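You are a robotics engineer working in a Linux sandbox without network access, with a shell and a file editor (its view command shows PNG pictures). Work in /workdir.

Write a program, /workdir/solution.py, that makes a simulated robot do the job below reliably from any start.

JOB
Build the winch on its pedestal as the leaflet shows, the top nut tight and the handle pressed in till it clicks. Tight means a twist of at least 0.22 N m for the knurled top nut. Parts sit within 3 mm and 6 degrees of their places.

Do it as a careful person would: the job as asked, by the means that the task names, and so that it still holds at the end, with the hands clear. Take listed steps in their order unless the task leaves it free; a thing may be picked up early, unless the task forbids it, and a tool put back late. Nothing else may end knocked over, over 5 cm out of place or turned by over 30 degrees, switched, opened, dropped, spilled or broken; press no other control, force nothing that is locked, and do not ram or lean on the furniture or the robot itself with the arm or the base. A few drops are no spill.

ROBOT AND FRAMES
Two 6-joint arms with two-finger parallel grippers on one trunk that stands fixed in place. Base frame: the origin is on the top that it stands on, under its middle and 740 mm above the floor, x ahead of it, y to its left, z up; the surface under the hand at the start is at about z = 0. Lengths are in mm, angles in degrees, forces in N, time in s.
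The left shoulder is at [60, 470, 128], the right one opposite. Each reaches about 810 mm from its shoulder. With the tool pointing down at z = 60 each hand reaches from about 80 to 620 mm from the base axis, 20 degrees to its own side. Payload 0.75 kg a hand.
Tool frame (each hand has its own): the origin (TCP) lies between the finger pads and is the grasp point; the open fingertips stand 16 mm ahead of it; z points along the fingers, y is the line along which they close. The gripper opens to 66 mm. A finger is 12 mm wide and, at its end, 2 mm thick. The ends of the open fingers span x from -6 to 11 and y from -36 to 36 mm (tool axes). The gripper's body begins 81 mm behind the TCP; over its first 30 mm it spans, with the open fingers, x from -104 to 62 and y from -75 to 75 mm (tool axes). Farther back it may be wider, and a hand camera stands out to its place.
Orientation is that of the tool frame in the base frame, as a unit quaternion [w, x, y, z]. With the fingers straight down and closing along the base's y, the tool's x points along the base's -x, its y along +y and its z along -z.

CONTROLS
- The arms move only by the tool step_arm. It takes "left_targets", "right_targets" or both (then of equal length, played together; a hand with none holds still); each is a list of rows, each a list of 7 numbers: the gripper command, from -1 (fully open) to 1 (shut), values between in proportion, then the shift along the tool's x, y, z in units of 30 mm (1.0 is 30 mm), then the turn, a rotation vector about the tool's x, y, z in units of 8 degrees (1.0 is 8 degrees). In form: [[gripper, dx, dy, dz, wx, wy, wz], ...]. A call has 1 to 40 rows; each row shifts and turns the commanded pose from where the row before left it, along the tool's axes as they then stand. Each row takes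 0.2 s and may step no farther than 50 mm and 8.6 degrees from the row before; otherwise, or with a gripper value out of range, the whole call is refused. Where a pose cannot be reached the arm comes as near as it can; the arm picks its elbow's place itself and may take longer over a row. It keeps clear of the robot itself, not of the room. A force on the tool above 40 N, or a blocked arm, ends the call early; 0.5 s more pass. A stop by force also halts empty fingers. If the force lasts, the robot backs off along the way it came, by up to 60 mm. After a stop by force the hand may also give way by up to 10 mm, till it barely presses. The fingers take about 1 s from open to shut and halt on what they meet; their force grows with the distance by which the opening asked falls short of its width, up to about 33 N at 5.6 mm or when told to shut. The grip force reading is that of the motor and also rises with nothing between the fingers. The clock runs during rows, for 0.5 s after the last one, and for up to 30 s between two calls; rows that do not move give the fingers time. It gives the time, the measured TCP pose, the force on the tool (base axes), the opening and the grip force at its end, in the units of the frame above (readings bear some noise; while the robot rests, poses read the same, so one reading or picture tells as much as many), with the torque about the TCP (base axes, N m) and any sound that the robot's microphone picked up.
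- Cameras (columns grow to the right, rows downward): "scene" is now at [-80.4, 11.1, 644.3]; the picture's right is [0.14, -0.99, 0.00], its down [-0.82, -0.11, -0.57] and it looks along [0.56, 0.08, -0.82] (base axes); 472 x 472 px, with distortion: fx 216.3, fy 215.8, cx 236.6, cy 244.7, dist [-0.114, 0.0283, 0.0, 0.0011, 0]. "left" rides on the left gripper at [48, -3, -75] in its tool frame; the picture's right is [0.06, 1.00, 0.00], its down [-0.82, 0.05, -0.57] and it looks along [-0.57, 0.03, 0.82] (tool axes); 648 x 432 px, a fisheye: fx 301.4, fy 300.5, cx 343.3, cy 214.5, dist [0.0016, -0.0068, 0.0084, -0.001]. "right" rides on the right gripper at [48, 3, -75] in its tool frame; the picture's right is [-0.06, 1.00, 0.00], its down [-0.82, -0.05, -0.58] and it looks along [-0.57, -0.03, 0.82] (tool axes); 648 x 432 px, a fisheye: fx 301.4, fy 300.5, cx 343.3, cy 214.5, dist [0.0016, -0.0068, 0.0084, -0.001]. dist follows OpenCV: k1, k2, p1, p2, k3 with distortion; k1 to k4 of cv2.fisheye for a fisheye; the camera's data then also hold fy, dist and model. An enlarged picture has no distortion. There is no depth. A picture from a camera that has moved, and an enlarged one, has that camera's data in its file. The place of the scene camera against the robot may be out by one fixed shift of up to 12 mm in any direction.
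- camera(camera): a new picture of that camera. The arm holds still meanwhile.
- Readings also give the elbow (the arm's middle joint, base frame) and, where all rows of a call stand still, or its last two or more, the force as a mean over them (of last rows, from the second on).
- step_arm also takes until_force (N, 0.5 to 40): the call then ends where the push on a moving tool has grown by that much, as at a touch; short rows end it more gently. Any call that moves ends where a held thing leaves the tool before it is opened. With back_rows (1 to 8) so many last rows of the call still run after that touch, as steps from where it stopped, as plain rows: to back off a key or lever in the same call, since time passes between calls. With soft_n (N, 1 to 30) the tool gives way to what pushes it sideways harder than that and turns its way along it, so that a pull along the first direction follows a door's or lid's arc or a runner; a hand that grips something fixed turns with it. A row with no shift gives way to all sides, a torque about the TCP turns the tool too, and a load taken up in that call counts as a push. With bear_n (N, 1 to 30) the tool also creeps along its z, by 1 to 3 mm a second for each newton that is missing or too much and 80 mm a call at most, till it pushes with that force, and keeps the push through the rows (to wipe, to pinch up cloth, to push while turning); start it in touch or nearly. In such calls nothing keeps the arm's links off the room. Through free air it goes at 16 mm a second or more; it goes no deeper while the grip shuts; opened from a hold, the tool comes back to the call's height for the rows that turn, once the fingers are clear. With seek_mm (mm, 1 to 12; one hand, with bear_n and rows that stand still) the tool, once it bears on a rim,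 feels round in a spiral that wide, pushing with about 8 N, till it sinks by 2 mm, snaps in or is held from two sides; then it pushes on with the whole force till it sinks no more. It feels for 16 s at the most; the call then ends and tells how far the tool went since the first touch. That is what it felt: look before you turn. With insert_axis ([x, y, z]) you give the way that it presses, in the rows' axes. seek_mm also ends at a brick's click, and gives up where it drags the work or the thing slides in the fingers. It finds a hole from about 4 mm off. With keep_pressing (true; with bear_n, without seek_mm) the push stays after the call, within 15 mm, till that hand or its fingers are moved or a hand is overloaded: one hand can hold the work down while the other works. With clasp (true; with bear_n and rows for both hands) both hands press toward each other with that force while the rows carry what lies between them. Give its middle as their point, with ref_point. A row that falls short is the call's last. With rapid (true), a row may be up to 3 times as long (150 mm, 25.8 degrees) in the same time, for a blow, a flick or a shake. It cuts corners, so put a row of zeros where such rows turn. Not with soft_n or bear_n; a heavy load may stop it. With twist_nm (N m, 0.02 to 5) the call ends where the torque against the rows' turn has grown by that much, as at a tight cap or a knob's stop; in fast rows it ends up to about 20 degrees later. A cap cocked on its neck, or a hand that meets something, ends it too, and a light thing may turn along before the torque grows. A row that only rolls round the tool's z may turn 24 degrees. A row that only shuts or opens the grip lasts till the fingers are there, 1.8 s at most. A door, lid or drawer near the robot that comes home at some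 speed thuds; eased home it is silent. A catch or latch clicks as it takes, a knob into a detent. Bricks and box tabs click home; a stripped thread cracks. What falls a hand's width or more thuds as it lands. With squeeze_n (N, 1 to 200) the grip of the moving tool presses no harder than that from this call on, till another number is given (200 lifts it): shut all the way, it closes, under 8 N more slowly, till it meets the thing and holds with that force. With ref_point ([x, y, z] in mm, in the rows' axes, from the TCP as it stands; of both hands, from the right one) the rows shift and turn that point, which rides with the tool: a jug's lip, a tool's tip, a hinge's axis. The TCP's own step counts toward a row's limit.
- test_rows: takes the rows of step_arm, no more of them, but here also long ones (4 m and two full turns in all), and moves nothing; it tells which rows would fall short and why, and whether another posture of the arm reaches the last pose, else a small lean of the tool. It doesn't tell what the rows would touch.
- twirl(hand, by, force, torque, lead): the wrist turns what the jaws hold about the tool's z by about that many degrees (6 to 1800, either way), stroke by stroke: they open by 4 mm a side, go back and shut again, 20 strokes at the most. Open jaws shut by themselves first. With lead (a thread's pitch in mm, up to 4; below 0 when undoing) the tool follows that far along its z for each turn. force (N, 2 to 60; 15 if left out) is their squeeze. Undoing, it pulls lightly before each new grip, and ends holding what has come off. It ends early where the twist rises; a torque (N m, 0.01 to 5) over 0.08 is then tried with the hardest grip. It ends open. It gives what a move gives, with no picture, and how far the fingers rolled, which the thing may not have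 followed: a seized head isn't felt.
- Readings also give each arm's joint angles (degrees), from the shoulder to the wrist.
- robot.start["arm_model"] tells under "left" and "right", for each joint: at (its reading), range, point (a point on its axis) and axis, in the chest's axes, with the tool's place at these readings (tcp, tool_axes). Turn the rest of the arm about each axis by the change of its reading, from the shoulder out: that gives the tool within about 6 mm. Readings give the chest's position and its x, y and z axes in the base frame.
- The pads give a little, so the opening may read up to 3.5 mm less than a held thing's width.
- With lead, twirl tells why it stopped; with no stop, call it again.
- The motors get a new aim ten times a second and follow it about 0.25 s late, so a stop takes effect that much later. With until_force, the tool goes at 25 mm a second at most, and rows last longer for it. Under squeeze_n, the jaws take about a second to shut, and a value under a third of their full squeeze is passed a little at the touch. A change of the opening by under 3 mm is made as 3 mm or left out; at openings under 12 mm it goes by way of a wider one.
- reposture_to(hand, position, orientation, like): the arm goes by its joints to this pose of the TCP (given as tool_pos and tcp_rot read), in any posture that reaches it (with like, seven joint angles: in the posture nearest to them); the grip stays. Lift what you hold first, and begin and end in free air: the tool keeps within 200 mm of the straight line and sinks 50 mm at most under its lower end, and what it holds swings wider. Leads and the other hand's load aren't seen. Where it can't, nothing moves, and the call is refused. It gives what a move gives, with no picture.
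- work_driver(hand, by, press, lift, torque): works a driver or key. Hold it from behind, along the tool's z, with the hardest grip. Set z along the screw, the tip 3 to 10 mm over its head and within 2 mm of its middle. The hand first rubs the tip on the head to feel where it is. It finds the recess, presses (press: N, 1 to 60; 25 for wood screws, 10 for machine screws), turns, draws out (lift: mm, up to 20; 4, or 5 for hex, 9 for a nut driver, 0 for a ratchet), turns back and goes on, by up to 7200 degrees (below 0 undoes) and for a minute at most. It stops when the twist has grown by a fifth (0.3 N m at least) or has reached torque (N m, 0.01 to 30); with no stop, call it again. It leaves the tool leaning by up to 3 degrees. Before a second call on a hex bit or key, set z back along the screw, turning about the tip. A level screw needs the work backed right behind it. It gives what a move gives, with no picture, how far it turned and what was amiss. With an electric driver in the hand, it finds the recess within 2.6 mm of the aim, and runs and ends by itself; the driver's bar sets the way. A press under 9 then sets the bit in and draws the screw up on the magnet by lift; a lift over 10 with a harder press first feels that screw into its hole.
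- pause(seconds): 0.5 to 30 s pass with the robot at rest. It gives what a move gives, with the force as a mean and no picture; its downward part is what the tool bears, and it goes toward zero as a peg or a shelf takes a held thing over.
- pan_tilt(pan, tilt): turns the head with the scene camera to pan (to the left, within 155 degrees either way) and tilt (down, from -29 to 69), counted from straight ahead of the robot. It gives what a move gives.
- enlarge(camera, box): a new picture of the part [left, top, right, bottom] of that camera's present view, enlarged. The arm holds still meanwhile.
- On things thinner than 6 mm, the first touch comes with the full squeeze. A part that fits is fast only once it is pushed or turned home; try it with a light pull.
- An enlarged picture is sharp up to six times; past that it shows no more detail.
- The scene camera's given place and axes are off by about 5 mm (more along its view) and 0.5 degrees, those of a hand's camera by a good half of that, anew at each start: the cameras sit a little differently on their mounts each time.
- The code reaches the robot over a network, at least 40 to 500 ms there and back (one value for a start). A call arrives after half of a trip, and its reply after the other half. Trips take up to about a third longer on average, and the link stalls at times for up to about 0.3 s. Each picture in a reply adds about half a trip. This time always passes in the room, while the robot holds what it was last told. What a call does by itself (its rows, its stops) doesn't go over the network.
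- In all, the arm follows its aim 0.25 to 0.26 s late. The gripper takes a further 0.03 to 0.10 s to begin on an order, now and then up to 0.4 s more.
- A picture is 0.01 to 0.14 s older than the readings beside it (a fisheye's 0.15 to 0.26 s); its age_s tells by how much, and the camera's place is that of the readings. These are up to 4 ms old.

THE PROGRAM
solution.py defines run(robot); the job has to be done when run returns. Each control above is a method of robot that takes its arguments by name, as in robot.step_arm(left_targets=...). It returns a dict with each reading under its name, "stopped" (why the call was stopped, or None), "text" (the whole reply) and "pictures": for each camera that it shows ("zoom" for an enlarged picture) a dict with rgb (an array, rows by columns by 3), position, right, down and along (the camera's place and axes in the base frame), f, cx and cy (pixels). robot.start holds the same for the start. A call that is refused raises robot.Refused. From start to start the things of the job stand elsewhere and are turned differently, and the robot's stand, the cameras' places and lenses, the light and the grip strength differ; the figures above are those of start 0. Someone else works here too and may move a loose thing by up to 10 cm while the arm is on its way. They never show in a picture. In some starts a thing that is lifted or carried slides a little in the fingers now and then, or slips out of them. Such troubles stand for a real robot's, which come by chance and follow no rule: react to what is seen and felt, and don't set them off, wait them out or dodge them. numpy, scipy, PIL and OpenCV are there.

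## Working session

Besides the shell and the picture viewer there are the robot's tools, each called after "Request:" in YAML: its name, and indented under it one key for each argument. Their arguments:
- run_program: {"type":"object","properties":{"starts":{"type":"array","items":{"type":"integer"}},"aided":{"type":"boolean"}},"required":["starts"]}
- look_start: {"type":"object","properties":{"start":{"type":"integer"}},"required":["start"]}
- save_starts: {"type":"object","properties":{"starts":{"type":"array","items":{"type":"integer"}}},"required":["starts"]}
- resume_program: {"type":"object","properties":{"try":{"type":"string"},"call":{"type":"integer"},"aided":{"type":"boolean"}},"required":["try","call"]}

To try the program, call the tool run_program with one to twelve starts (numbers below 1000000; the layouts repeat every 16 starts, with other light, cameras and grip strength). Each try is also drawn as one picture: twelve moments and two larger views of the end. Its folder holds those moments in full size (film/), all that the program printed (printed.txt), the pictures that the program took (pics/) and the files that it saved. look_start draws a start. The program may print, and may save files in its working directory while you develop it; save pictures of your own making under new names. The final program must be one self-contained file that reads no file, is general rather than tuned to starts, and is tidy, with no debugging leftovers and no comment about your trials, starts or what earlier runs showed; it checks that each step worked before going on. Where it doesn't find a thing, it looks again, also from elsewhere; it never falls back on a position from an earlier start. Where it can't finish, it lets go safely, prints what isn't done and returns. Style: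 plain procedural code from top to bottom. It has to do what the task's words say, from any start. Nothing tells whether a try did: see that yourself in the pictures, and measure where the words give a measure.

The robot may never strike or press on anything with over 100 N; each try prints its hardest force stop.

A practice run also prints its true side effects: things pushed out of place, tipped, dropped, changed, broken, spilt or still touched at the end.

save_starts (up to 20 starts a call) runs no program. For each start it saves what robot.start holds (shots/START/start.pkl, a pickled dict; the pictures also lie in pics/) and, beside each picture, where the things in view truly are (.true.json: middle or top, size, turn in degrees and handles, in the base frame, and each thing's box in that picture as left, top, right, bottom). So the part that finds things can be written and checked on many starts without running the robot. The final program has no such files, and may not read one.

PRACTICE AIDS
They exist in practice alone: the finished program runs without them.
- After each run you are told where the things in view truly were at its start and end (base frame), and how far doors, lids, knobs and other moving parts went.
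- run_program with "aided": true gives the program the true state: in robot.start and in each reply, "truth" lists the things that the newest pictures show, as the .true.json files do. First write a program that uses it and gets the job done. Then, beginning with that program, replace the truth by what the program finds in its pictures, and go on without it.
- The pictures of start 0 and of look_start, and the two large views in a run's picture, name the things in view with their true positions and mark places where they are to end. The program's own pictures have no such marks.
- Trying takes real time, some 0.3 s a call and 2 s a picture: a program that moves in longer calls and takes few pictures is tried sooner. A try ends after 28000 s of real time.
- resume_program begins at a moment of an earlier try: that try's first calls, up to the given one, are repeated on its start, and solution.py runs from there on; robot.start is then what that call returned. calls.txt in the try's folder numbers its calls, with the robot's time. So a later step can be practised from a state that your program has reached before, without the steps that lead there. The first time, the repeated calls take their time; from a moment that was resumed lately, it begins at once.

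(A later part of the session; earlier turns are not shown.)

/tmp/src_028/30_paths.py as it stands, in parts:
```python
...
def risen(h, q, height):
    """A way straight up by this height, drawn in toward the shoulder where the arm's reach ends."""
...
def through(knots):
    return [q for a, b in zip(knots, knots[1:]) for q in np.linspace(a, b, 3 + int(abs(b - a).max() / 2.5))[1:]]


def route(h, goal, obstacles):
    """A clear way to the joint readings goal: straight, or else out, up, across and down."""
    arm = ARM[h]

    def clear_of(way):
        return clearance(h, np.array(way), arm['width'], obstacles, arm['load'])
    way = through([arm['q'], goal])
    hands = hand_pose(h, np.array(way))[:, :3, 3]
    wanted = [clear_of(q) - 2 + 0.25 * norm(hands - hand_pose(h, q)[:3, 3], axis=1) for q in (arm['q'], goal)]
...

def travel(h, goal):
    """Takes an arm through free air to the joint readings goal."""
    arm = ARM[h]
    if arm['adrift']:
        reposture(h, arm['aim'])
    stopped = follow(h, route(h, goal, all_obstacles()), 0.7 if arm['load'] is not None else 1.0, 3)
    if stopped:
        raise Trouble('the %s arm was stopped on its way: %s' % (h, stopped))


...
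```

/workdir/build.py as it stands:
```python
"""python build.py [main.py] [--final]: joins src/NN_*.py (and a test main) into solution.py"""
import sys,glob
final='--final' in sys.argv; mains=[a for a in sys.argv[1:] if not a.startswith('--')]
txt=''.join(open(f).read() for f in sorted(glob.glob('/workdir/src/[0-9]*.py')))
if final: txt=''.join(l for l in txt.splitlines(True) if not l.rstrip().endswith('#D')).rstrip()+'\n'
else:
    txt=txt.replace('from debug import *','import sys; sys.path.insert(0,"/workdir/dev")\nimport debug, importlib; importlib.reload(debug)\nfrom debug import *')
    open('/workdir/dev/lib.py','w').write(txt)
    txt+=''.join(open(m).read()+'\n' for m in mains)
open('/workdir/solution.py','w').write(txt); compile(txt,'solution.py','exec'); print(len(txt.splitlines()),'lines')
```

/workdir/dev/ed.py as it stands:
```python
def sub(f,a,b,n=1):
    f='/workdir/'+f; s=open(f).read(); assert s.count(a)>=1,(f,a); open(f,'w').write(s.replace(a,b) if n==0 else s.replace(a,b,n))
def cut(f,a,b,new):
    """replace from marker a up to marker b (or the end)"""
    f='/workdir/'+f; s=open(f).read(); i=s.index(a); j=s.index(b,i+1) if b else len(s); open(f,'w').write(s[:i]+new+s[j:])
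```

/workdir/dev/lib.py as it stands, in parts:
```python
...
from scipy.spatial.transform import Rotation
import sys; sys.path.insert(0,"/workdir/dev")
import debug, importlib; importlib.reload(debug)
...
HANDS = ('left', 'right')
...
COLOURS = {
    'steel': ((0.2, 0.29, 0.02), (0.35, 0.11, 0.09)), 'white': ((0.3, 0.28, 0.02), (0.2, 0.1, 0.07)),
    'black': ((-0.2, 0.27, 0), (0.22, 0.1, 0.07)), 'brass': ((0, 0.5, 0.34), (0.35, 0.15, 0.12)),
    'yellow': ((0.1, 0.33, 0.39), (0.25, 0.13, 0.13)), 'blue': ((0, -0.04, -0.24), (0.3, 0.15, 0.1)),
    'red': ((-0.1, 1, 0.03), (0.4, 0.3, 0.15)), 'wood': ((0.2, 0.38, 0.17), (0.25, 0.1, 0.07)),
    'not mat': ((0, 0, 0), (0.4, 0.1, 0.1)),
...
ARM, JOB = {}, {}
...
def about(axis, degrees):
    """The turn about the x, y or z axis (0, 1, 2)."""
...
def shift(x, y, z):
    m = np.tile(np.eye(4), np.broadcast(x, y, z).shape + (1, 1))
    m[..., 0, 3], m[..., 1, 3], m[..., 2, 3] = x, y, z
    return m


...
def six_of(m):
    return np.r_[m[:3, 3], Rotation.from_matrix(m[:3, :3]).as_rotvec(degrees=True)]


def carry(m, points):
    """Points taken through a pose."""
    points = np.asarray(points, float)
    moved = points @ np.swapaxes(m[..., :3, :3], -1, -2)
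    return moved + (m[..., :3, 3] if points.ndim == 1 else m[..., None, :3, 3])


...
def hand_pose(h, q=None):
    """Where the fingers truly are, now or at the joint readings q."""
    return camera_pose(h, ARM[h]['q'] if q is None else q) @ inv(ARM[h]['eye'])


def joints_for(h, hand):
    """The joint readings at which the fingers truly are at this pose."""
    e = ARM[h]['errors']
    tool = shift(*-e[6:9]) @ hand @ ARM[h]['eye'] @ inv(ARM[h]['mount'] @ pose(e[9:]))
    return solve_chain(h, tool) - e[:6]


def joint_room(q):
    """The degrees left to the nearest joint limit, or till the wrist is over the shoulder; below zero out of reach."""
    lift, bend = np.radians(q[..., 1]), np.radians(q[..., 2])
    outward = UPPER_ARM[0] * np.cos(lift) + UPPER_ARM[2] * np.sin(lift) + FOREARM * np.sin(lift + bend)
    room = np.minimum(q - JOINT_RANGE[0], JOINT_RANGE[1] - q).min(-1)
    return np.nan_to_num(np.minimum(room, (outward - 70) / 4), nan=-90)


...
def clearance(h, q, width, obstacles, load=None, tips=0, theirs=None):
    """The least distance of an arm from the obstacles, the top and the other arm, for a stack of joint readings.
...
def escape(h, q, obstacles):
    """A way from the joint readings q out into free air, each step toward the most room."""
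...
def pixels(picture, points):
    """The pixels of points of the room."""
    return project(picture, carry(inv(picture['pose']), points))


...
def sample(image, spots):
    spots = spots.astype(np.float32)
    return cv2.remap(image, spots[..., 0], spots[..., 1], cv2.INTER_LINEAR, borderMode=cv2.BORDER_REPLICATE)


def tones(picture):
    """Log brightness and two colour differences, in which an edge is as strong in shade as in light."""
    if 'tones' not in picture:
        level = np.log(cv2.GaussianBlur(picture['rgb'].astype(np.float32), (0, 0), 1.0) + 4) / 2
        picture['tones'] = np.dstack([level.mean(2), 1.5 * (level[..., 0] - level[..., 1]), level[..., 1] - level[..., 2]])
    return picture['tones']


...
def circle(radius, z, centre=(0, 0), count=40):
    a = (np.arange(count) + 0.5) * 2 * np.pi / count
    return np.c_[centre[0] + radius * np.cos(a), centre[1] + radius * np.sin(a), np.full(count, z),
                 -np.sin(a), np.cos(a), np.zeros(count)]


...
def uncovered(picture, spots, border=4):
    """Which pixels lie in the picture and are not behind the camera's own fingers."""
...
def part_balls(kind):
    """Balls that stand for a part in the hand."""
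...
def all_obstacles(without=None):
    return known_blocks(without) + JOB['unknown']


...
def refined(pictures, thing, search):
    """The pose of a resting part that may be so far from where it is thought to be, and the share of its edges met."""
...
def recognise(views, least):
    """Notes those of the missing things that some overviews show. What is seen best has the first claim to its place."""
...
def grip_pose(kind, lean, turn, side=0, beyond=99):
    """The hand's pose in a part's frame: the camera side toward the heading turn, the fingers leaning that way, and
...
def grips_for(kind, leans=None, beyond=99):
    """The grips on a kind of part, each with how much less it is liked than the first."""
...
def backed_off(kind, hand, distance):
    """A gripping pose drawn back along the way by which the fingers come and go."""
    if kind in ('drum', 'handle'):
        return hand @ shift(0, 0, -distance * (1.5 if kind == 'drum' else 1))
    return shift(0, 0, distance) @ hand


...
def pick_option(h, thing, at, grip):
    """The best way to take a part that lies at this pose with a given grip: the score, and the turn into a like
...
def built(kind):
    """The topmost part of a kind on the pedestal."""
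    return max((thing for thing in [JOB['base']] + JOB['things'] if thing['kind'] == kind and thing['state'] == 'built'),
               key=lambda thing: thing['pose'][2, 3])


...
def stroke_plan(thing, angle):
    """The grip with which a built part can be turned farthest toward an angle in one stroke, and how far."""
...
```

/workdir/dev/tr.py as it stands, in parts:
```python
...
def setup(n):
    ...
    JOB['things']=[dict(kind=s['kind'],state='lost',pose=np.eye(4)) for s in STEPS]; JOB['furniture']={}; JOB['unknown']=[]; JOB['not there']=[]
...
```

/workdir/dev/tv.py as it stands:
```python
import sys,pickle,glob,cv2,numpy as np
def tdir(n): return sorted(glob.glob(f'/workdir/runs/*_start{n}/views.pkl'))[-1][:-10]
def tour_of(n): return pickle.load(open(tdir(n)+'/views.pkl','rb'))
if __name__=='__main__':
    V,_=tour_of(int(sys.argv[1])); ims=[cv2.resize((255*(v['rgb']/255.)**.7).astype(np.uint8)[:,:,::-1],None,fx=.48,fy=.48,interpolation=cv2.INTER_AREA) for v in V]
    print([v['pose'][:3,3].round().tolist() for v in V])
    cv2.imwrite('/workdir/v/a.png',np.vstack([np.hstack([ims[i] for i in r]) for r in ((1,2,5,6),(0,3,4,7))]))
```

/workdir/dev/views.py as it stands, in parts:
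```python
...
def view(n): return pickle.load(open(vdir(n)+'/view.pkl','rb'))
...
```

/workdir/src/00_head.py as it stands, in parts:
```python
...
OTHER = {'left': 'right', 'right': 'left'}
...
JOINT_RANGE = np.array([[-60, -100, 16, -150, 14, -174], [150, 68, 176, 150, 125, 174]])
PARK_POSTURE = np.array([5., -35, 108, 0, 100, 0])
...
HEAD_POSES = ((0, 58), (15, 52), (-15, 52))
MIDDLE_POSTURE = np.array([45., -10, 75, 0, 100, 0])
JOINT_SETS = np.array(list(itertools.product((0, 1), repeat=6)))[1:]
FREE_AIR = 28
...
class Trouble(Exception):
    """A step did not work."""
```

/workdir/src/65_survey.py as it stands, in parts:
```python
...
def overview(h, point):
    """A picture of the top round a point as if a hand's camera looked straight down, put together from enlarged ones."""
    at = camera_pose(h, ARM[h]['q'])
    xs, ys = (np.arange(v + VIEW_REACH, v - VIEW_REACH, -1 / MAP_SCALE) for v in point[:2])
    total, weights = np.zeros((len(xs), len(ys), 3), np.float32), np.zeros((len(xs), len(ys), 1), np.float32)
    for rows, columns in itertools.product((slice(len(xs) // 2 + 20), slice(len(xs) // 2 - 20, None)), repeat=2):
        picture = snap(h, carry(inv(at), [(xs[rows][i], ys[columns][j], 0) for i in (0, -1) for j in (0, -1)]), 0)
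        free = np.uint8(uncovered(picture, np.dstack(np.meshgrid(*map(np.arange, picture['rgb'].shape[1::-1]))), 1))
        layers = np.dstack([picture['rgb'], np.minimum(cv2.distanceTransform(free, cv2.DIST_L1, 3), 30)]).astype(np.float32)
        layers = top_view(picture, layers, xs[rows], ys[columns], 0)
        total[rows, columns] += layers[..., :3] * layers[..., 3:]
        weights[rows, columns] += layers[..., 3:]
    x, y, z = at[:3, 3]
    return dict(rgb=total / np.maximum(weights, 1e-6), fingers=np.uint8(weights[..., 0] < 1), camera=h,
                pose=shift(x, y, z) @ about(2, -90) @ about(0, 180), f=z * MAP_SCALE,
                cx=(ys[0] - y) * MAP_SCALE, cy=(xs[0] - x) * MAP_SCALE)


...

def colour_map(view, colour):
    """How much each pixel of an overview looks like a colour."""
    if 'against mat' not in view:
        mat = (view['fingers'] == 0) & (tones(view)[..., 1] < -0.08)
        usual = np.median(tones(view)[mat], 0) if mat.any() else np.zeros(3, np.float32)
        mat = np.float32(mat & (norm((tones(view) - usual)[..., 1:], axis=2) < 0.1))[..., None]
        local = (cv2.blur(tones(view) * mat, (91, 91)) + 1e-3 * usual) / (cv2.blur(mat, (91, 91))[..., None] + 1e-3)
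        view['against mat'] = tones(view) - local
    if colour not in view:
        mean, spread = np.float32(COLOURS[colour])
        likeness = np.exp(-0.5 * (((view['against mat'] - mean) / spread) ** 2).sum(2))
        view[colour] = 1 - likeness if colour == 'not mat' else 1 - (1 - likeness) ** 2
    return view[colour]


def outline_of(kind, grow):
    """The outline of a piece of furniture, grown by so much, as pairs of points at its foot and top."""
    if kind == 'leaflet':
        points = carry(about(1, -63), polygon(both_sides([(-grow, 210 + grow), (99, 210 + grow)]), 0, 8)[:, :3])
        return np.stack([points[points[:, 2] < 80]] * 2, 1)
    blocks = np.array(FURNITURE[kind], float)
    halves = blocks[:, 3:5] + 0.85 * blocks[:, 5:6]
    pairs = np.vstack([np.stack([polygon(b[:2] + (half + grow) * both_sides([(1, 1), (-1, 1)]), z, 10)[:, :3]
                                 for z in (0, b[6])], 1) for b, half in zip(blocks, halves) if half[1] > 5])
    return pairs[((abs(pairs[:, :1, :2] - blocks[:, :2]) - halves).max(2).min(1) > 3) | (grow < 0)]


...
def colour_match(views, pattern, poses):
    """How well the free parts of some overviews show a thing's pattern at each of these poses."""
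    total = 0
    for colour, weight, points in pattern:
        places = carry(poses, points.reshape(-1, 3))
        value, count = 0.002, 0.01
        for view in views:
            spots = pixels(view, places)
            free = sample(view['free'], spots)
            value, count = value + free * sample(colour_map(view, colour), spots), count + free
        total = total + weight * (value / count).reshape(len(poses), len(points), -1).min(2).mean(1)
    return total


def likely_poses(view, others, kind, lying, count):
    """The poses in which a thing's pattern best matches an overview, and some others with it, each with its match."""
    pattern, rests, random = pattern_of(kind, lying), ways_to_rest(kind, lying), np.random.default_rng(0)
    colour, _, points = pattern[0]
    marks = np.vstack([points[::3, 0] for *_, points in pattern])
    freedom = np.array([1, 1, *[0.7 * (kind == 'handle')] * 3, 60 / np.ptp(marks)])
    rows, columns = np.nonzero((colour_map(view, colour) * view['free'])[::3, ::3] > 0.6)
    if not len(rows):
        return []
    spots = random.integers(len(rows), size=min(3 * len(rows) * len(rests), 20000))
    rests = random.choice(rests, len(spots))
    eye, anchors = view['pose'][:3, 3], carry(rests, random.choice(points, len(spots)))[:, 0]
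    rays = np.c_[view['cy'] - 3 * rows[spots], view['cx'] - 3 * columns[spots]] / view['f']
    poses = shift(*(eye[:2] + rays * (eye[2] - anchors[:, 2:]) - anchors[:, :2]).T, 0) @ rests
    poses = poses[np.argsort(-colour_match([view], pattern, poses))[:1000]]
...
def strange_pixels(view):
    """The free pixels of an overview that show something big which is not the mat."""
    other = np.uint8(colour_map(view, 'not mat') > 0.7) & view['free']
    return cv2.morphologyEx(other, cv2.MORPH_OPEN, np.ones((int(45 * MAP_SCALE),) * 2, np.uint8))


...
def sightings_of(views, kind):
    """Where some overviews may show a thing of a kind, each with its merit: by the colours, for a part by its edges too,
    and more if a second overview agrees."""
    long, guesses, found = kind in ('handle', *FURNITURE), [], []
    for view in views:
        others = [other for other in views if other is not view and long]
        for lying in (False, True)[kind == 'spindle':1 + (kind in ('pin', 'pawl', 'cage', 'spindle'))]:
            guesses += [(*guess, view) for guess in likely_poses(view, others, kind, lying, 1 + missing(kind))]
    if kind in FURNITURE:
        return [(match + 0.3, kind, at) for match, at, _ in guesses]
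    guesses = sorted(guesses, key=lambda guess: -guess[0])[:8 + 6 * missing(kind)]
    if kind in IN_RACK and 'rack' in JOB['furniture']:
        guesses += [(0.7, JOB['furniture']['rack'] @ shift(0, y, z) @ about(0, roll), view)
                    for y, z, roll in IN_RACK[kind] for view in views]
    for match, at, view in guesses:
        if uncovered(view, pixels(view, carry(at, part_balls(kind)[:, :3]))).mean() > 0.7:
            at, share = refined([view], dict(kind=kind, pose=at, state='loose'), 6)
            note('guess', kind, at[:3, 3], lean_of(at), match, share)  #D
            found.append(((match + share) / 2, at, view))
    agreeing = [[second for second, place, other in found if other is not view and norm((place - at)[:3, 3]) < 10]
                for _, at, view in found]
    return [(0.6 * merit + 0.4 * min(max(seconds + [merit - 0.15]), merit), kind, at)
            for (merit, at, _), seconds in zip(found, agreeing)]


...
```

```bash
cd /workdir && python build.py && cat dev/fake.py && cat > dev/st.py <<'EOF'
"""exec this, then load(run,start,name): offline planning state"""
import sys,os,glob,pickle; sys.path.insert(0,'/workdir/dev')
os.makedirs('/tmp/off',exist_ok=True); os.chdir('/tmp/off')
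import lib; from lib import *
def load(run,start,name):
    A,J,t=pickle.load(open('/workdir/runs/%03d_start%s/%s.pkl'%(run,start,name),'rb'))
    ARM.clear(); ARM.update(A); JOB.clear(); JOB.update(J); return t
def things(kind): return [t for t in JOB['things'] if t['kind']==kind]
def plan_picture(extra=(),name='/workdir/v/a.png',s=1.2):
    im=np.full((int(900*s),int(1300*s),3),255,np.uint8)
    P=lambda p:np.c_[(700-p[:,1])*s,(800-p[:,0])*s].astype(np.int32)
    for b in sorted(list(all_obstacles())+list(extra),key=lambda b:b[6]):
        x,y,turn,l,w,r,top=b
        rim=circle(max(r,.1),0,count=24)[:,:3]; rim+=np.sign(rim)*(l,w,0)
        c=int(max(0,230-top*1.1)); q=P(carry(shift(x,y,0)@about(2,turn),rim))
        cv2.fillConvexPoly(im,q,(c,c,255) if any(b is u for u in JOB['unknown']) else (c,c,c)); cv2.polylines(im,[q],True,(0,0,0))
    for t in JOB['things']:
        if t['state']=='loose': cv2.putText(im,t['kind'],tuple(map(int,P(t['pose'][None,:3,3])[0]+(8,-8))),0,0.5,(200,0,0),1,cv2.LINE_AA)
    cv2.imwrite(name,im)
EOF
cat > /tmp/a.py <<'EOF'
exec(open('/workdir/dev/st.py').read())
load(39,5,'trouble648'); plan_picture()
g=[t for t in things('gear') if t['state']=='loose'][0]
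print({k:six_of(v) for k,v in JOB['furniture'].items()})
for h in HANDS:
    print(h,[(l,round(pick_option(h,g,g['pose'],grip_pose('gear',l,11.25))[0],1)) for l in range(-60,61,10)])
EOF
python /tmp/a.py
```

```text
2106 lines
"""a crude stand-in for the robot (blank pictures, measure() returns its guess), to shake out bugs"""
import pickle,sys,os,numpy as np
FK=os.environ.get('FK','/tmp/fk'); os.makedirs(FK,exist_ok=True); os.chdir(FK)
if os.path.exists('log.txt'): os.remove('log.txt')
G={'__name__':'sol'}; exec(compile(open('/workdir/solution.py').read(),'solution.py','exec'),G); globals().update({k:v for k,v in G.items() if k!='__name__'})
DBG['keep']=False
class Robot:
    class Refused(Exception): pass
    def __init__(s,n,state=None):
        s.start=pickle.load(open(f'/workdir/shots/{n}/start.pkl','rb')); s.t=0; s.calls=0; s.pics=0; s.rows=0; s.w={h:66. for h in HANDS}; s.cmd={}; s.twist=0
        for h in HANDS:
            if state: s.cmd[h]=chain(h,state[h]['aim'])[2]
            else:
                q=np.delete(s.start[h+'_joint angles'],2); s.cmd[h]=chain(h,q+droop(h,q)[0])[2]
        if state: s.start.update(s.reply())
        s.start.setdefault('truth',[])
    def reply(s,stopped=None):
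        r=dict(time_s=s.t,stopped=stopped,text='',truth=[])
        for h in HANDS:
            a=solve_chain(h,s.cmd[h]); assert np.isfinite(a).all(),'out of reach'
            q=a-droop(h,a)[0]; q=a-droop(h,q)[0]; T=chain(h,q)[2]
            r.update({h+'_tool_pos':T[:3,3].tolist(),h+'_tcp_rot':np.roll(Rotation.from_matrix(T[:3,:3]).as_quat(),1).tolist(),h+'_grip_width':s.w[h],h+'_force':[0,0,0],h+'_moment':[0,0,0],h+'_finger_force':0,h+'_joint angles':np.insert(q,2,0).tolist()})
        return r
    def step_arm(s,left_targets=None,right_targets=None,**k):
        s.calls+=1; stopped=None
        for h,rows in (('left',left_targets),('right',right_targets)):
            if not rows: continue
            assert 1<=len(rows)<=40
            for row in rows:
                d=np.array(row[1:])*[30,30,30,8,8,8]; assert np.isfinite(d).all() and norm(d[:3])<=50 and norm(d[3:])<=8.6 and abs(row[0])<=1,d
                s.cmd[h]=s.cmd[h]@pose(d); s.t+=0.2; s.rows+=1
            w=33*(1-row[0])
            if w<1:
                tip=carry(hand_pose(h),(3,0,10))
                near=[t for t in JOB['things'] if t['state']=='held' and t['hand']==h] or sorted(JOB['things'],key=lambda t:min(norm(carry(pose_of(t),p)-tip) for p in ((0,0,height_of(t['kind'])-5),(0,0,height_of(t['kind'])/2),(BALANCE*(t['kind']=='handle'),0,height_of(t['kind'])-5))))
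                w=KINDS[near[0]['kind']]['width']-1.5 if near and s.w[h]>5 else 0
            s.w[h]=w
        if 'twist_nm' in k:
            s.twist+=1
            if s.twist>8: stopped='twist'
        s.t+=0.5; return s.reply(stopped)
    def reposture_to(s,hand,position,orientation,like=None):
        T=shift(*position); T[:3,:3]=Rotation.from_quat(np.roll(orientation,-1)).as_matrix(); s.cmd[hand]=T; s.calls+=1; return s.reply()
    def camera(s,camera,box=None):
        s.pics+=1; return dict(s.reply(),pictures={camera:dict(s.start['pictures'][camera])})
    enlarge=camera
    def pan_tilt(s,pan,tilt): return s.reply()
    def pause(s,seconds): return s.reply()
def blind():
    G['measure']=lambda pictures,thing,*a,**k:(pose_of(thing),0.9)
{'leaflet': array([592.89,  -1.6 ,   0.  ,   0.  ,   0.  ,   3.77]), 'rack': array([ 494.66, -143.18,    0.  ,    0.  ,    0.  ,    0.11]), 'stand': array([513.24, 193.12,   0.  ,   0.  ,   0.  ,   0.71])}
left [(-60, np.float64(-99.0)), (-50, np.float64(-99.0)), (-40, np.float64(-99.0)), (-30, np.float64(-99.0)), (-20, np.float64(-99.0)), (-10, np.float64(-99.0)), (0, np.float64(-99.0)), (10, np.float64(-99.0)), (20, np.float64(-99.0)), (30, np.float64(-99.0)), (40, np.float64(-99.0)), (50, np.float64(-99.0)), (60, np.float64(-99.0))]
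right [(-60, np.float64(-50.0)), (-50, np.float64(-50.0)), (-40, np.float64(-50.0)), (-30, np.float64(-50.0)), (-20, np.float64(-57.5)), (-10, np.float64(-54.8)), (0, np.float64(-99.0)), (10, np.float64(-54.6)), (20, np.float64(-55.3)), (30, np.float64(-50.0)), (40, np.float64(-50.0)), (50, np.float64(-54.8)), (60, np.float64(-72.0))]
```

View /workdir/v/a.png

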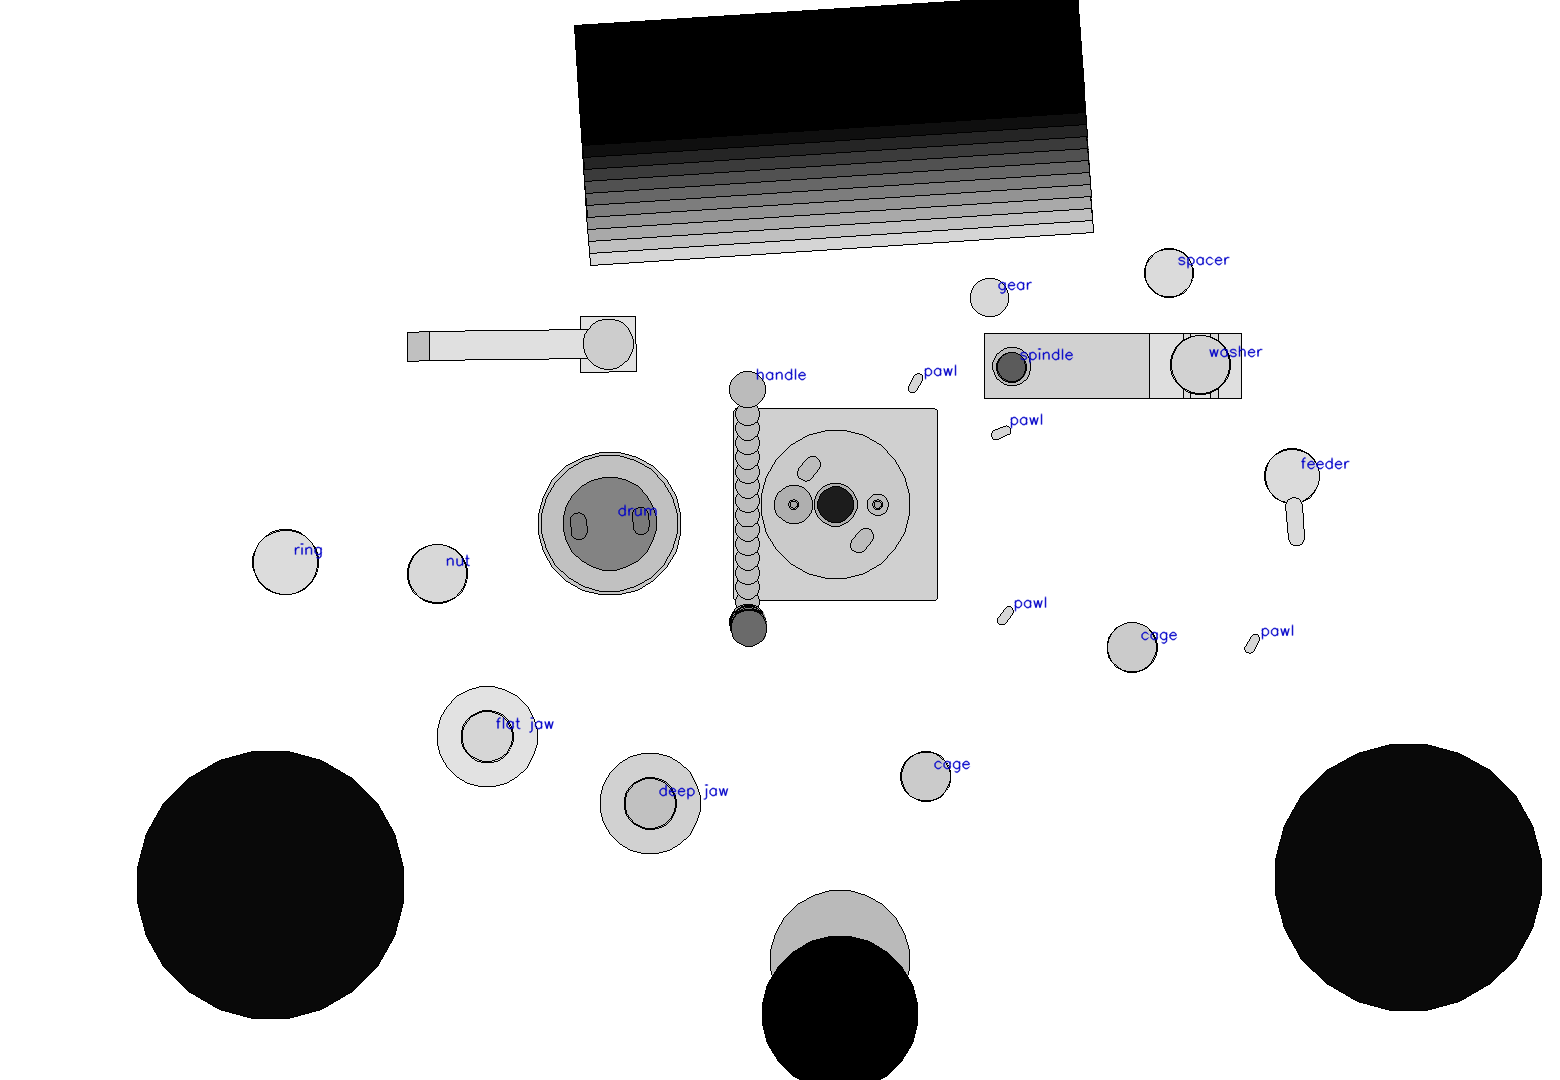

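```bash
cd /workdir && python - <<'EOF'
import json,glob
for n in list(range(16)):
    out={}
    for f in glob.glob(f'/workdir/shots/{n}/pics/*.true.json'):
        T=json.load(open(f)); T=T if isinstance(T,list) else T.get('things',T)
        for t in T:
            if any(k in t['name'] for k in('leaflet','rack','stand','oil','dish','tin')): out[t['name']]=(t.get('centre'),t.get('yaw'),t.get('size'))
    print(n,out)
EOF
ls shots/5 shots/5/pics; python dev/tv.py 5 2>&1 | tail -1; ls runs/039_start5
```

```text
0 {}
1 {}
2 {}
3 {}
4 {}
5 {}
6 {}
7 {}
8 {}
9 {}
10 {}
11 {}
12 {}
13 {}
14 {}
15 {}
shots/5:
pics
start.pkl

shots/5/pics:
000_left.json
000_left.png
000_left.true.json
000_right.json
000_right.png
000_right.true.json
000_scene.json
000_scene.png
000_scene.true.json
[[234.0, 394.0, 444.0], [319.0, 445.0, 460.0], [441.0, 470.0, 442.0], [501.0, 305.0, 447.0], [382.0, 225.0, 460.0], [179.0, 200.0, 458.0], [237.0, -238.0, 418.0], [317.0, -263.0, 417.0], [414.0, -198.0, 417.0], [444.0, -339.0, 441.0], [342.0, -300.0, 460.0], [228.0, -264.0, 444.0]]
calls.txt
film
film.png
fit
log.txt
pics
printed.txt
solution.py
step00.pkl
step01.pkl
step02.pkl
step03.pkl
trouble430.pkl
trouble545.pkl
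trouble642.pkl
trouble648.pkl
views.pkl
views_457.pkl
views_572.pkl
```

```bash
cd /workdir && cat dev/tr.py dev/trall.sh; python - <<'EOF'
import sys; sys.path.insert(0,'dev')
from ed import *
f='src/65_survey.py'
sub(f,"""    return dict(rgb=total / np.maximum(weights, 1e-6), fingers""","""    return dict(rgb=np.uint8(total / np.maximum(weights, 1e-6) + 0.5), fingers""")
cut(f,'def colour_map(view, colour):','def outline_of','''def colour_map(view, colour):
    """How much each pixel of an overview looks like a colour, from 0 to 255."""
    if colour not in view:
        level = tones(dict(view))
        mat = (view['fingers'] == 0) & (level[..., 1] < -0.08)
        usual = np.median(level[mat], 0) if mat.any() else np.zeros(3, np.float32)
        mat = np.float32(mat & (norm((level - usual)[..., 1:], axis=2) < 0.1))[..., None]
        level -= (cv2.blur(level * mat, (91, 91)) + 1e-3 * usual) / (cv2.blur(mat, (91, 91))[..., None] + 1e-3)
        for name, (mean, spread) in COLOURS.items():
            unlike = 1 - np.exp(-0.5 * (((level - np.float32(mean)) / np.float32(spread)) ** 2).sum(2))
            view[name] = np.uint8(255 * (unlike if name == 'not mat' else 1 - unlike ** 2))
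    return view[colour]


def cropped(view, points):
    """The part of an overview round some points."""
    spots = pixels(view, points)
    (left, top), (right, bottom) = np.clip([spots.min(0) - 50, spots.max(0) + 50], 0, None).astype(int)
    return dict(view, rgb=view['rgb'][top:bottom, left:right], fingers=view['fingers'][top:bottom, left:right],
                cx=view['cx'] - left, cy=view['cy'] - top)


''')
sub(f,"""    total = 0
    for colour, weight, points in pattern:
""","""    if len(poses) > 2000:
        return np.concatenate([colour_match(views, pattern, half) for half in np.array_split(poses, 2)])
    total = 0
    for colour, weight, points in pattern:
""")
sub(f,"free * sample(colour_map(view, colour), spots), count","free * sample(colour_map(view, colour), spots) / 255, count")
sub(f,"[::3, ::3] > 0.6)","[::3, ::3] > 150)")
sub(f,"colour_map(view, 'not mat') > 0.7)","colour_map(view, 'not mat') > 180)")
sub(f,"""        if uncovered(view, pixels(view, carry(at, part_balls(kind)[:, :3]))).mean() > 0.7:
            at, share = refined([view], dict""","""        points = carry(at, part_balls(kind)[:, :3])
        if uncovered(view, pixels(view, points)).mean() > 0.7:
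            at, share = refined([cropped(view, points)], dict""")
EOF
python build.py
```

```text
"""offline recognition on saved tours: python dev/tr.py N.."""
import sys; sys.path.insert(0,'/workdir/dev')
from lib import *
from tv import *
from views import PED,NAMES
DBG['draw']=False; os.makedirs('/tmp/tr',exist_ok=True); os.chdir('/tmp/tr')
def setup(n):
    V,T=tour_of(n); A,J,_=pickle.load(open((glob.glob(tdir(n)+'/state.pkl')+glob.glob(tdir(n)+'/step00.pkl'))[0],'rb')); JOB.clear(); JOB.update(J); ARM.update(A)
    JOB['things']=[dict(kind=s['kind'],state='lost',pose=np.eye(4)) for s in STEPS]; JOB['furniture']={}; JOB['unknown']=[]; JOB['not there']=[]
    for v in V: v['rgb']=v['rgb'].astype(np.float32); v.pop('n',0)
    P=JOB['pedestal']; out=[]
    for t in T: out.append((NAMES.get(t['name'],t['name']),carry(P,np.array(t['centre'])-[*PED[n%16],0]),t['yaw']+heading(P[:,0]),t['tilt']))
    return V,P,out
def draw(v):
    im=(255*(v['rgb']/255.)**.75).astype(np.uint8)[:,:,::-1].copy(); v['free']=free_pixels(v,known_blocks()); fr=free_pixels(v,all_obstacles())|2*strange_pixels(v)
    im[cv2.morphologyEx(fr,cv2.MORPH_GRADIENT,np.ones((2,2),np.uint8))>0]=(0,255,255)
    for t in JOB['things']:
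        if t['state']!='lost':
            E=part_edges(t['kind'],carry(inv(t['pose']),v['pose'][:3,3])); u=pixels(v,carry(t['pose'],E[:,:3]))
            if abs(u).max()>3000: continue
            for x in u: cv2.circle(im,(int(x[0]*16),int(x[1]*16)),14,(255,0,255),-1,cv2.LINE_AA,4)
            cv2.putText(im,'%s %.2f'%(t['kind'],t.get('merit',0)),(int(u[:,0].max()),int(u[:,1].min())),0,0.8,(255,255,255),2)
    return im
if __name__=='__main__':
  for n in map(int,sys.argv[1:]):
    V,P,T=setup(n); DBG['log']=open('log%d.txt'%n,'w'); DBG['t0']=t0=time.time(); recognise(V,0.6); s='%d %.0fs'%(n,time.time()-t0)
    for k,off in (('rack',(116,-145)),('stand',(132,189))):
        if k in JOB['furniture']:
            r=inv(P)@JOB['furniture'][k]
            if norm(r[:2,3]-off)>4 or abs(heading(r[:,0]))>2.5: s+=' | %s OFF %s %.0f'%(k,r[:2,3].round(),heading(r[:,0]))
    if 'leaflet' in JOB['furniture']: r=inv(P)@JOB['furniture']['leaflet']; s+=' | L %s %.0f'%(r[:2,3].round(),heading(r[:,0]))
    s+=' | missing '+','.join([k for k in FURNITURE if missing(k)]+[t['kind'] for t in JOB['things'] if t['state']=='lost'])
    kinds={t[0] for t in T if sum(x[0]==t[0] for x in T)==sum(x['kind']==t[0] for x in STEPS)}; D=[]
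    for t in JOB['things']:
        if t['kind']=='handle' and t['state']=='loose': s+=' | H %s %s %.2f'%(carry(inv(P)@t['pose'],[(0,0,0),(KNOB,0,122)]).round().tolist(),round(lean_of(t['pose'])),t['merit'])
    for t in JOB['things']:
        if t['state']=='loose' and t['kind'] in kinds:
            c=carry(t['pose'],(17*(t['kind']=='feeder'),0,height_of(t['kind'])/2)); d,x=min([(norm(c[:2]-x[1][:2]),x) for x in T if x[0]==t['kind']],key=lambda a:a[0]); D.append(d)
            dy=wrap(heading(t['pose'][:,0])-x[2]+90*(t['kind']=='feeder'))
            if d>5 or t['kind'] in('pawl','feeder') and abs(dy)>20 or toppled(t['kind'],t['pose']): s+=' | %s %s d %.0f yaw %.0f m %.2f lean %.0f'%(t['kind'],c[:2].round(),d,dy,t['merit'],lean_of(t['pose']))
    s+=' | med %.1f low %s'%(np.median(D),min((round(float(t['merit']),2),t['kind']) for t in JOB['things'] if 'merit' in t))
    if 'strange_blocks' in globals(): JOB['unknown']=strange_blocks(V); s+=' strange %d'%len(JOB['unknown'])
    print(s,flush=True); ims=[draw(v) for v in V]
    cv2.imwrite('%d.jpg'%n,np.vstack([np.hstack([ims[i%len(ims)] for i in r]) for r in (((1,2,5,6),(0,3,4,7)) if len(ims)==8 else ((2,3,8,9),(1,4,7,10),(0,5,6,11)))])); pickle.dump((ARM,JOB,0),open('%d.pkl'%n,'wb'))
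cd /workdir; (python dev/tr.py 7 0 33 901234 70707 > /tmp/o1 2>&1 & python dev/tr.py 789012 5 606 30303 > /tmp/o2 2>&1; wait); cat /tmp/o1 /tmp/o2
2116 lines
```

```bash
cd /workdir && cat dev/tv.py | head -12; sed -i "s/for v in V: v\['rgb'\]=v\['rgb'\].astype(np.float32); v.pop('n',0)/for v in V: v['rgb']=v['rgb'].astype(np.uint8); v.pop('n',0)/" dev/tr.py; cat > dev/trall.sh <<'EOF'
cd /workdir; (/usr/bin/env python dev/tr.py 7 0 33 901234 70707 2 > /tmp/o1 2>&1 & python dev/tr.py 789012 5 606 30303 3 1 > /tmp/o2 2>&1; wait); cat /tmp/o1 /tmp/o2
EOF
echo "  import resource; print('peak MB',resource.getrusage(resource.RUSAGE_SELF).ru_maxrss//1024)" >> dev/tr.py; sh dev/trall.sh
```

```text
import sys,pickle,glob,cv2,numpy as np
def tdir(n): return sorted(glob.glob(f'/workdir/runs/*_start{n}/views.pkl'))[-1][:-10]
def tour_of(n): return pickle.load(open(tdir(n)+'/views.pkl','rb'))
if __name__=='__main__':
    V,_=tour_of(int(sys.argv[1])); ims=[cv2.resize((255*(v['rgb']/255.)**.7).astype(np.uint8)[:,:,::-1],None,fx=.48,fy=.48,interpolation=cv2.INTER_AREA) for v in V]
    print([v['pose'][:3,3].round().tolist() for v in V])
    cv2.imwrite('/workdir/v/a.png',np.vstack([np.hstack([ims[i] for i in r]) for r in ((1,2,5,6),(0,3,4,7))]))
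7 24s | L [228.  18.] 1 | missing  | H [[171.0, 255.0, 16.0], [111.0, 36.0, 15.0]] 90 0.89 | pin [ 606. -108.] d 7 yaw 150 m 0.84 lean 0 | med 2.2 low (0.72, 'washer') strange 8
0 26s | L [211.   3.] -1 | missing  | H [[304.0, 322.0, 20.0], [88.0, 393.0, 18.0]] 98 0.80 | med 1.0 low (0.63, 'spindle') strange 9
33 27s | L [242.   7.] -2 | missing  | H [[87.0, 116.0, 12.0], [181.0, 323.0, 21.0]] 84 0.78 | med 1.0 low (0.65, 'washer') strange 6
901234 23s | L [242.   4.] 0 | missing  | H [[131.0, 191.0, 7.0], [132.0, 384.0, 128.0]] 0 0.76 | med 1.7 low (0.66, 'nut') strange 22
70707 25s | stand OFF [325. 571.] -124 | L [195. -48.] 1 | missing  | H [[126.0, 188.0, 26.0], [130.0, 379.0, 149.0]] 2 0.64 | med 1.3 low (0.64, 'drum') strange 0
2 37s | L [242.   7.] -0 | missing  | H [[134.0, 190.0, 9.0], [133.0, 382.0, 131.0]] 1 0.83 | med 2.6 low (0.66, 'gear') strange 10
peak MB 435
789012 25s | L [246. -19.] -1 | missing  | H [[-36.0, 315.0, 35.0], [-200.0, 158.0, 23.0]] 80 0.77 | med 1.9 low (0.68, 'spindle') strange 6
5 36s | L [213.  -5.] 4 | missing  | H [[100.0, 76.0, 13.0], [-104.0, 72.0, 112.0]] 7 0.73 | flat jaw [186. 294.] d 5 yaw -70 m 0.88 lean 0 | med 1.8 low (0.65, 'washer') strange 0
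606 26s | L [219.   1.] 0 | missing drum | H [[222.0, 263.0, 21.0], [110.0, 65.0, 22.0]] 88 0.81 | pin [503.  88.] d 4 yaw 174 m 0.67 lean 90 | ring [ 82. 167.] d 5 yaw -175 m 0.83 lean 0 | med 2.1 low (0.63, 'washer') strange 13
30303 24s | stand OFF [128. 190.] -0 | L [234.  36.] 0 | missing  | H [[130.0, 189.0, 7.0], [131.0, 383.0, 126.0]] 1 0.83 | med 1.3 low (0.68, 'washer') strange 17
3 74s | L [196. -48.] 2 | missing  | H [[128.0, 189.0, 8.0], [129.0, 381.0, 130.0]] 1 0.85 | med 2.1 low (0.63, 'washer') strange 17
1 35s | L [241.   4.] -2 | missing  | H [[79.0, 117.0, 60.0], [174.0, 322.0, 35.0]] 79 0.67 | med 0.8 low (0.67, 'handle') strange 7
peak MB 627
```

```bash
cd /workdir && cat > /tmp/m.py <<'EOF'
import sys,resource; sys.path.insert(0,'/workdir/dev')
from tr import *
import lib
def mem(t): print(t,resource.getrusage(resource.RUSAGE_SELF).ru_maxrss//1024,end='; ')
mem('import'); V,P,T=setup(1); mem('load')
for v in V: colour_map(v,'red')
mem('colours')
so=lib.sightings_of
def s(views,kind):
    r=so(views,kind); mem(kind); return r
lib.sightings_of=s
recognise(V,0.6)
EOF
python /tmp/m.py
```

```text
import 90; load 143; colours 314; leaflet 314; rack 314; drum 314; handle 314; stand 319; spindle 319; deep jaw 319; flat jaw 319; cage 319; ring 319; nut 319; gear 319; washer 319; spacer 319; feeder 319; pawl 319; pin 319; 
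```

```bash
cd /workdir && cat > /tmp/a.py <<'EOF'
exec(open('/workdir/dev/st.py').read())
load(38,3,'trouble2272'); JOB['tried']=[]
th=built('handle'); plan=stroke_plan(th,9.8); h=plan['hand']; print(h,ARM[h]['q'],ARM['left']['q'],ARM[h]['width'])
goal=joints_for(h,backed_off('handle',th['pose']@plan['spin']@plan['grip'],30)); print(goal,six_of(hand_pose(h,goal)))
ob=all_obstacles(); w=ARM[h]['width']
print(clearance(h,goal,w,ob),clearance(h,goal,w,ob,theirs=()),clearance(h,ARM[h]['q'],w,ob))
e=escape(h,goal,ob); print(clearance(h,np.array(e),w,ob), hand_pose(h,np.array(e))[:,:3,3])
e=escape(h,ARM[h]['q'],ob); print(clearance(h,np.array(e),w,ob))
plan_picture(s=0.7)
EOF
python /tmp/a.py
```

```text
right [  3.53 -34.94 108.39   0.2  100.13  -0.79] [  5.01 -35.88 108.94   0.15  99.82   0.1 ] 30.1
[ 80.22  18.12 107.4  -92.97  91.53  32.65] [ 316.   -116.42  223.01  -67.88   74.73  -79.82]
[11.51] [11.51] [280.58]
[11.51 23.41 35.14] [[ 316.   -116.42  223.01]
 [ 304.   -116.42  223.01]
 [ 292.   -116.42  223.01]]
[280.58]
```

View /workdir/v/a.png

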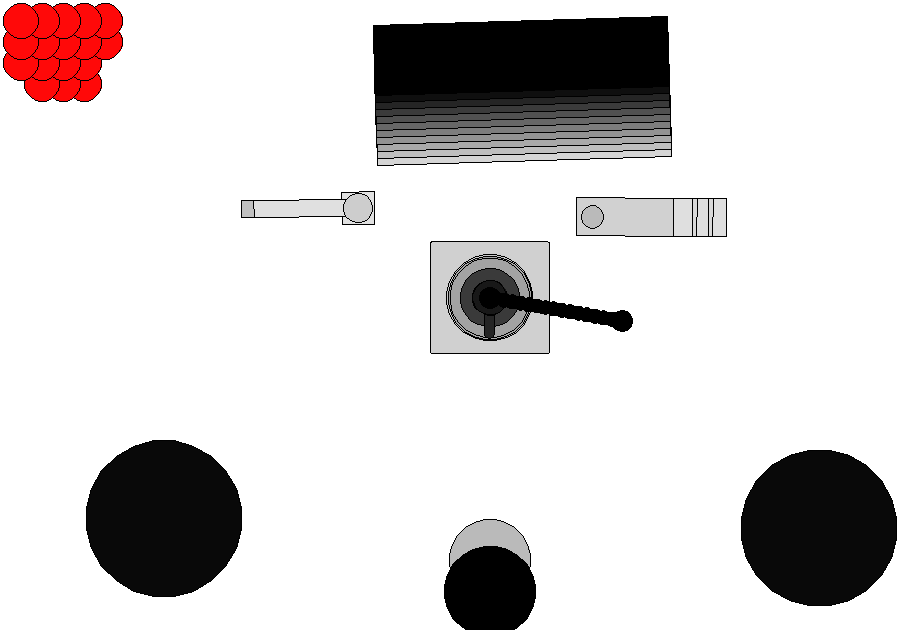

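```bash
cd /workdir && python - <<'EOF'
import sys; sys.path.insert(0,'dev')
from ed import *
f='src/30_paths.py'
cut(f,'def route(h, goal, obstacles):','def travel','''def detour(h, ends, clear_of, wanted):
    """The shortest way between two postures that keeps a wanted clearance, by way of a posture round about each:
    for choice one straight above it. None if there is none."""
    random, knots, costs = np.random.default_rng(0), [], []
    for q in ends:
        above = np.array([q] + risen(h, q, 320)[1::2])
        around = above[random.integers(len(above), size=70)] + random.normal(size=(70, 6)) * np.linspace(3, 35, 70)[:, None]
        options = np.vstack([above, np.clip(around, JOINT_RANGE[0] + 5, JOINT_RANGE[1] - 5)])
        good = (clear_of(options) >= wanted) & (joint_room(options) > min(1, joint_room(q) - 1))
        knots.append(options[good])
        costs.append((norm(options - q, axis=1) + 50 * (np.arange(len(options)) >= len(above)))[good])
    cost = costs[0][:, None] + cdist(*knots) + costs[1]
    for attempt in range(120 if cost.size else 0):
        i, j = np.unravel_index(cost.argmin(), cost.shape)
        if np.isinf(cost[i, j]):
            break
        stops = [ends[0], knots[0][i], knots[1][j], ends[1]]
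        for leg, blocked in ((0, np.s_[i]), (2, np.s_[:, j]), (1, np.s_[i, j])):
            if clear_of(through(stops[leg:leg + 2])).min() < wanted:
                cost[blocked] = np.inf
                break
        else:
            return through(stops)
    return None


def route(h, goal, obstacles):
    """A clear way to the joint readings goal: straight, or else out into free air, round about and in again."""
    arm = ARM[h]

    def clear_of(way):
        return clearance(h, np.array(way), arm['width'], obstacles, arm['load'])
    way = through([arm['q'], goal])
    hands = hand_pose(h, np.array(way))[:, :3, 3]
    wanted = [clear_of(q) - 2 + 0.25 * norm(hands - hand_pose(h, q)[:3, 3], axis=1) for q in (arm['q'], goal)]
    if (clear_of(way) > np.minimum(FREE_AIR, np.min(wanted, 0))).all():
        return way
    out, back = escape(h, arm['q'], obstacles), escape(h, goal, obstacles)
    for wanted in (FREE_AIR, 14):
        way = detour(h, (out[-1], back[-1]), clear_of, min(wanted, clear_of([out[-1], back[-1]]).min() - 2))
        if way:
            return out[1:] + way + back[-2::-1]
    raise Trouble('no clear way for the %s arm' % h)


''')
sub('src/00_head.py','MIDDLE_POSTURE = np.array([45., -10, 75, 0, 100, 0])\n','')
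EOF
grep -n MIDDLE_POSTURE src/*; python build.py; cat > /tmp/a.py <<'EOF'
exec(open('/workdir/dev/st.py').read())
import time
load(38,3,'trouble2272'); JOB['tried']=[]
th=built('handle'); 
for k in range(6):
    plan=stroke_plan(th,9.8); h=plan['hand']; JOB['tried'].append(plan)
    goal=joints_for(h,backed_off('handle',th['pose']@plan['spin']@plan['grip'],30))
    t=time.time(); w=route(h,goal,all_obstacles()); print(h,len(w),clearance(h,np.array(w),30,all_obstacles())[:-3].min(),time.time()-t)
# random travels
load(39,5,'step00'); rng=np.random.default_rng(1); T=[];L=[];F=0
for k in range(60):
    h=HANDS[k%2]; ends=[]
    while len(ends)<2:
        th=JOB['things'][rng.integers(20)]; g=grips_for(th['kind']); g=g[rng.integers(len(g))][0]
        s,spin=pick_option(h,th,th['pose'],g)
        if s>0: ends.append(joints_for(h,backed_off(th['kind'],th['pose']@spin@g,30)))
    ARM[h]['q']=ends[0]; ARM[h]['width']=40; ARM[OTHER[h]]['q']=PARK_POSTURE; t=time.time()
    try: w=route(h,ends[1],all_obstacles()); L.append(abs(np.diff(w,axis=0)).max(1).sum()-abs(ends[0]-ends[1]).max())
    except Trouble: F+=1
    T.append(time.time()-t)
print(F,np.percentile(T,[50,90,100]),np.percentile(L,[50,90,100]))
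EOF
python /tmp/a.py; python - <<'EOF'
import cv2,numpy as np
im=cv2.imread('/tmp/tr/1.jpg'); print(im.shape); cv2.imwrite('/workdir/v/a.png',cv2.resize(im[:2970,:1980],None,fx=.5,fy=.5,interpolation=cv2.INTER_AREA))
EOF
```

```text
2129 lines
right 59 32.11204550368009 0.3904423713684082
right 79 34.84427122966426 2.619539737701416
right 59 34.389747144117784 0.3624691963195801
right 79 29.30766894911573 1.6411387920379639
right 60 33.44315726897291 0.4857900142669678
right 76 29.931590022874758 1.438382625579834
0 [0.15 0.69 2.18] [ 9.41 33.69 64.1 ]
(2970, 3960, 3)
```

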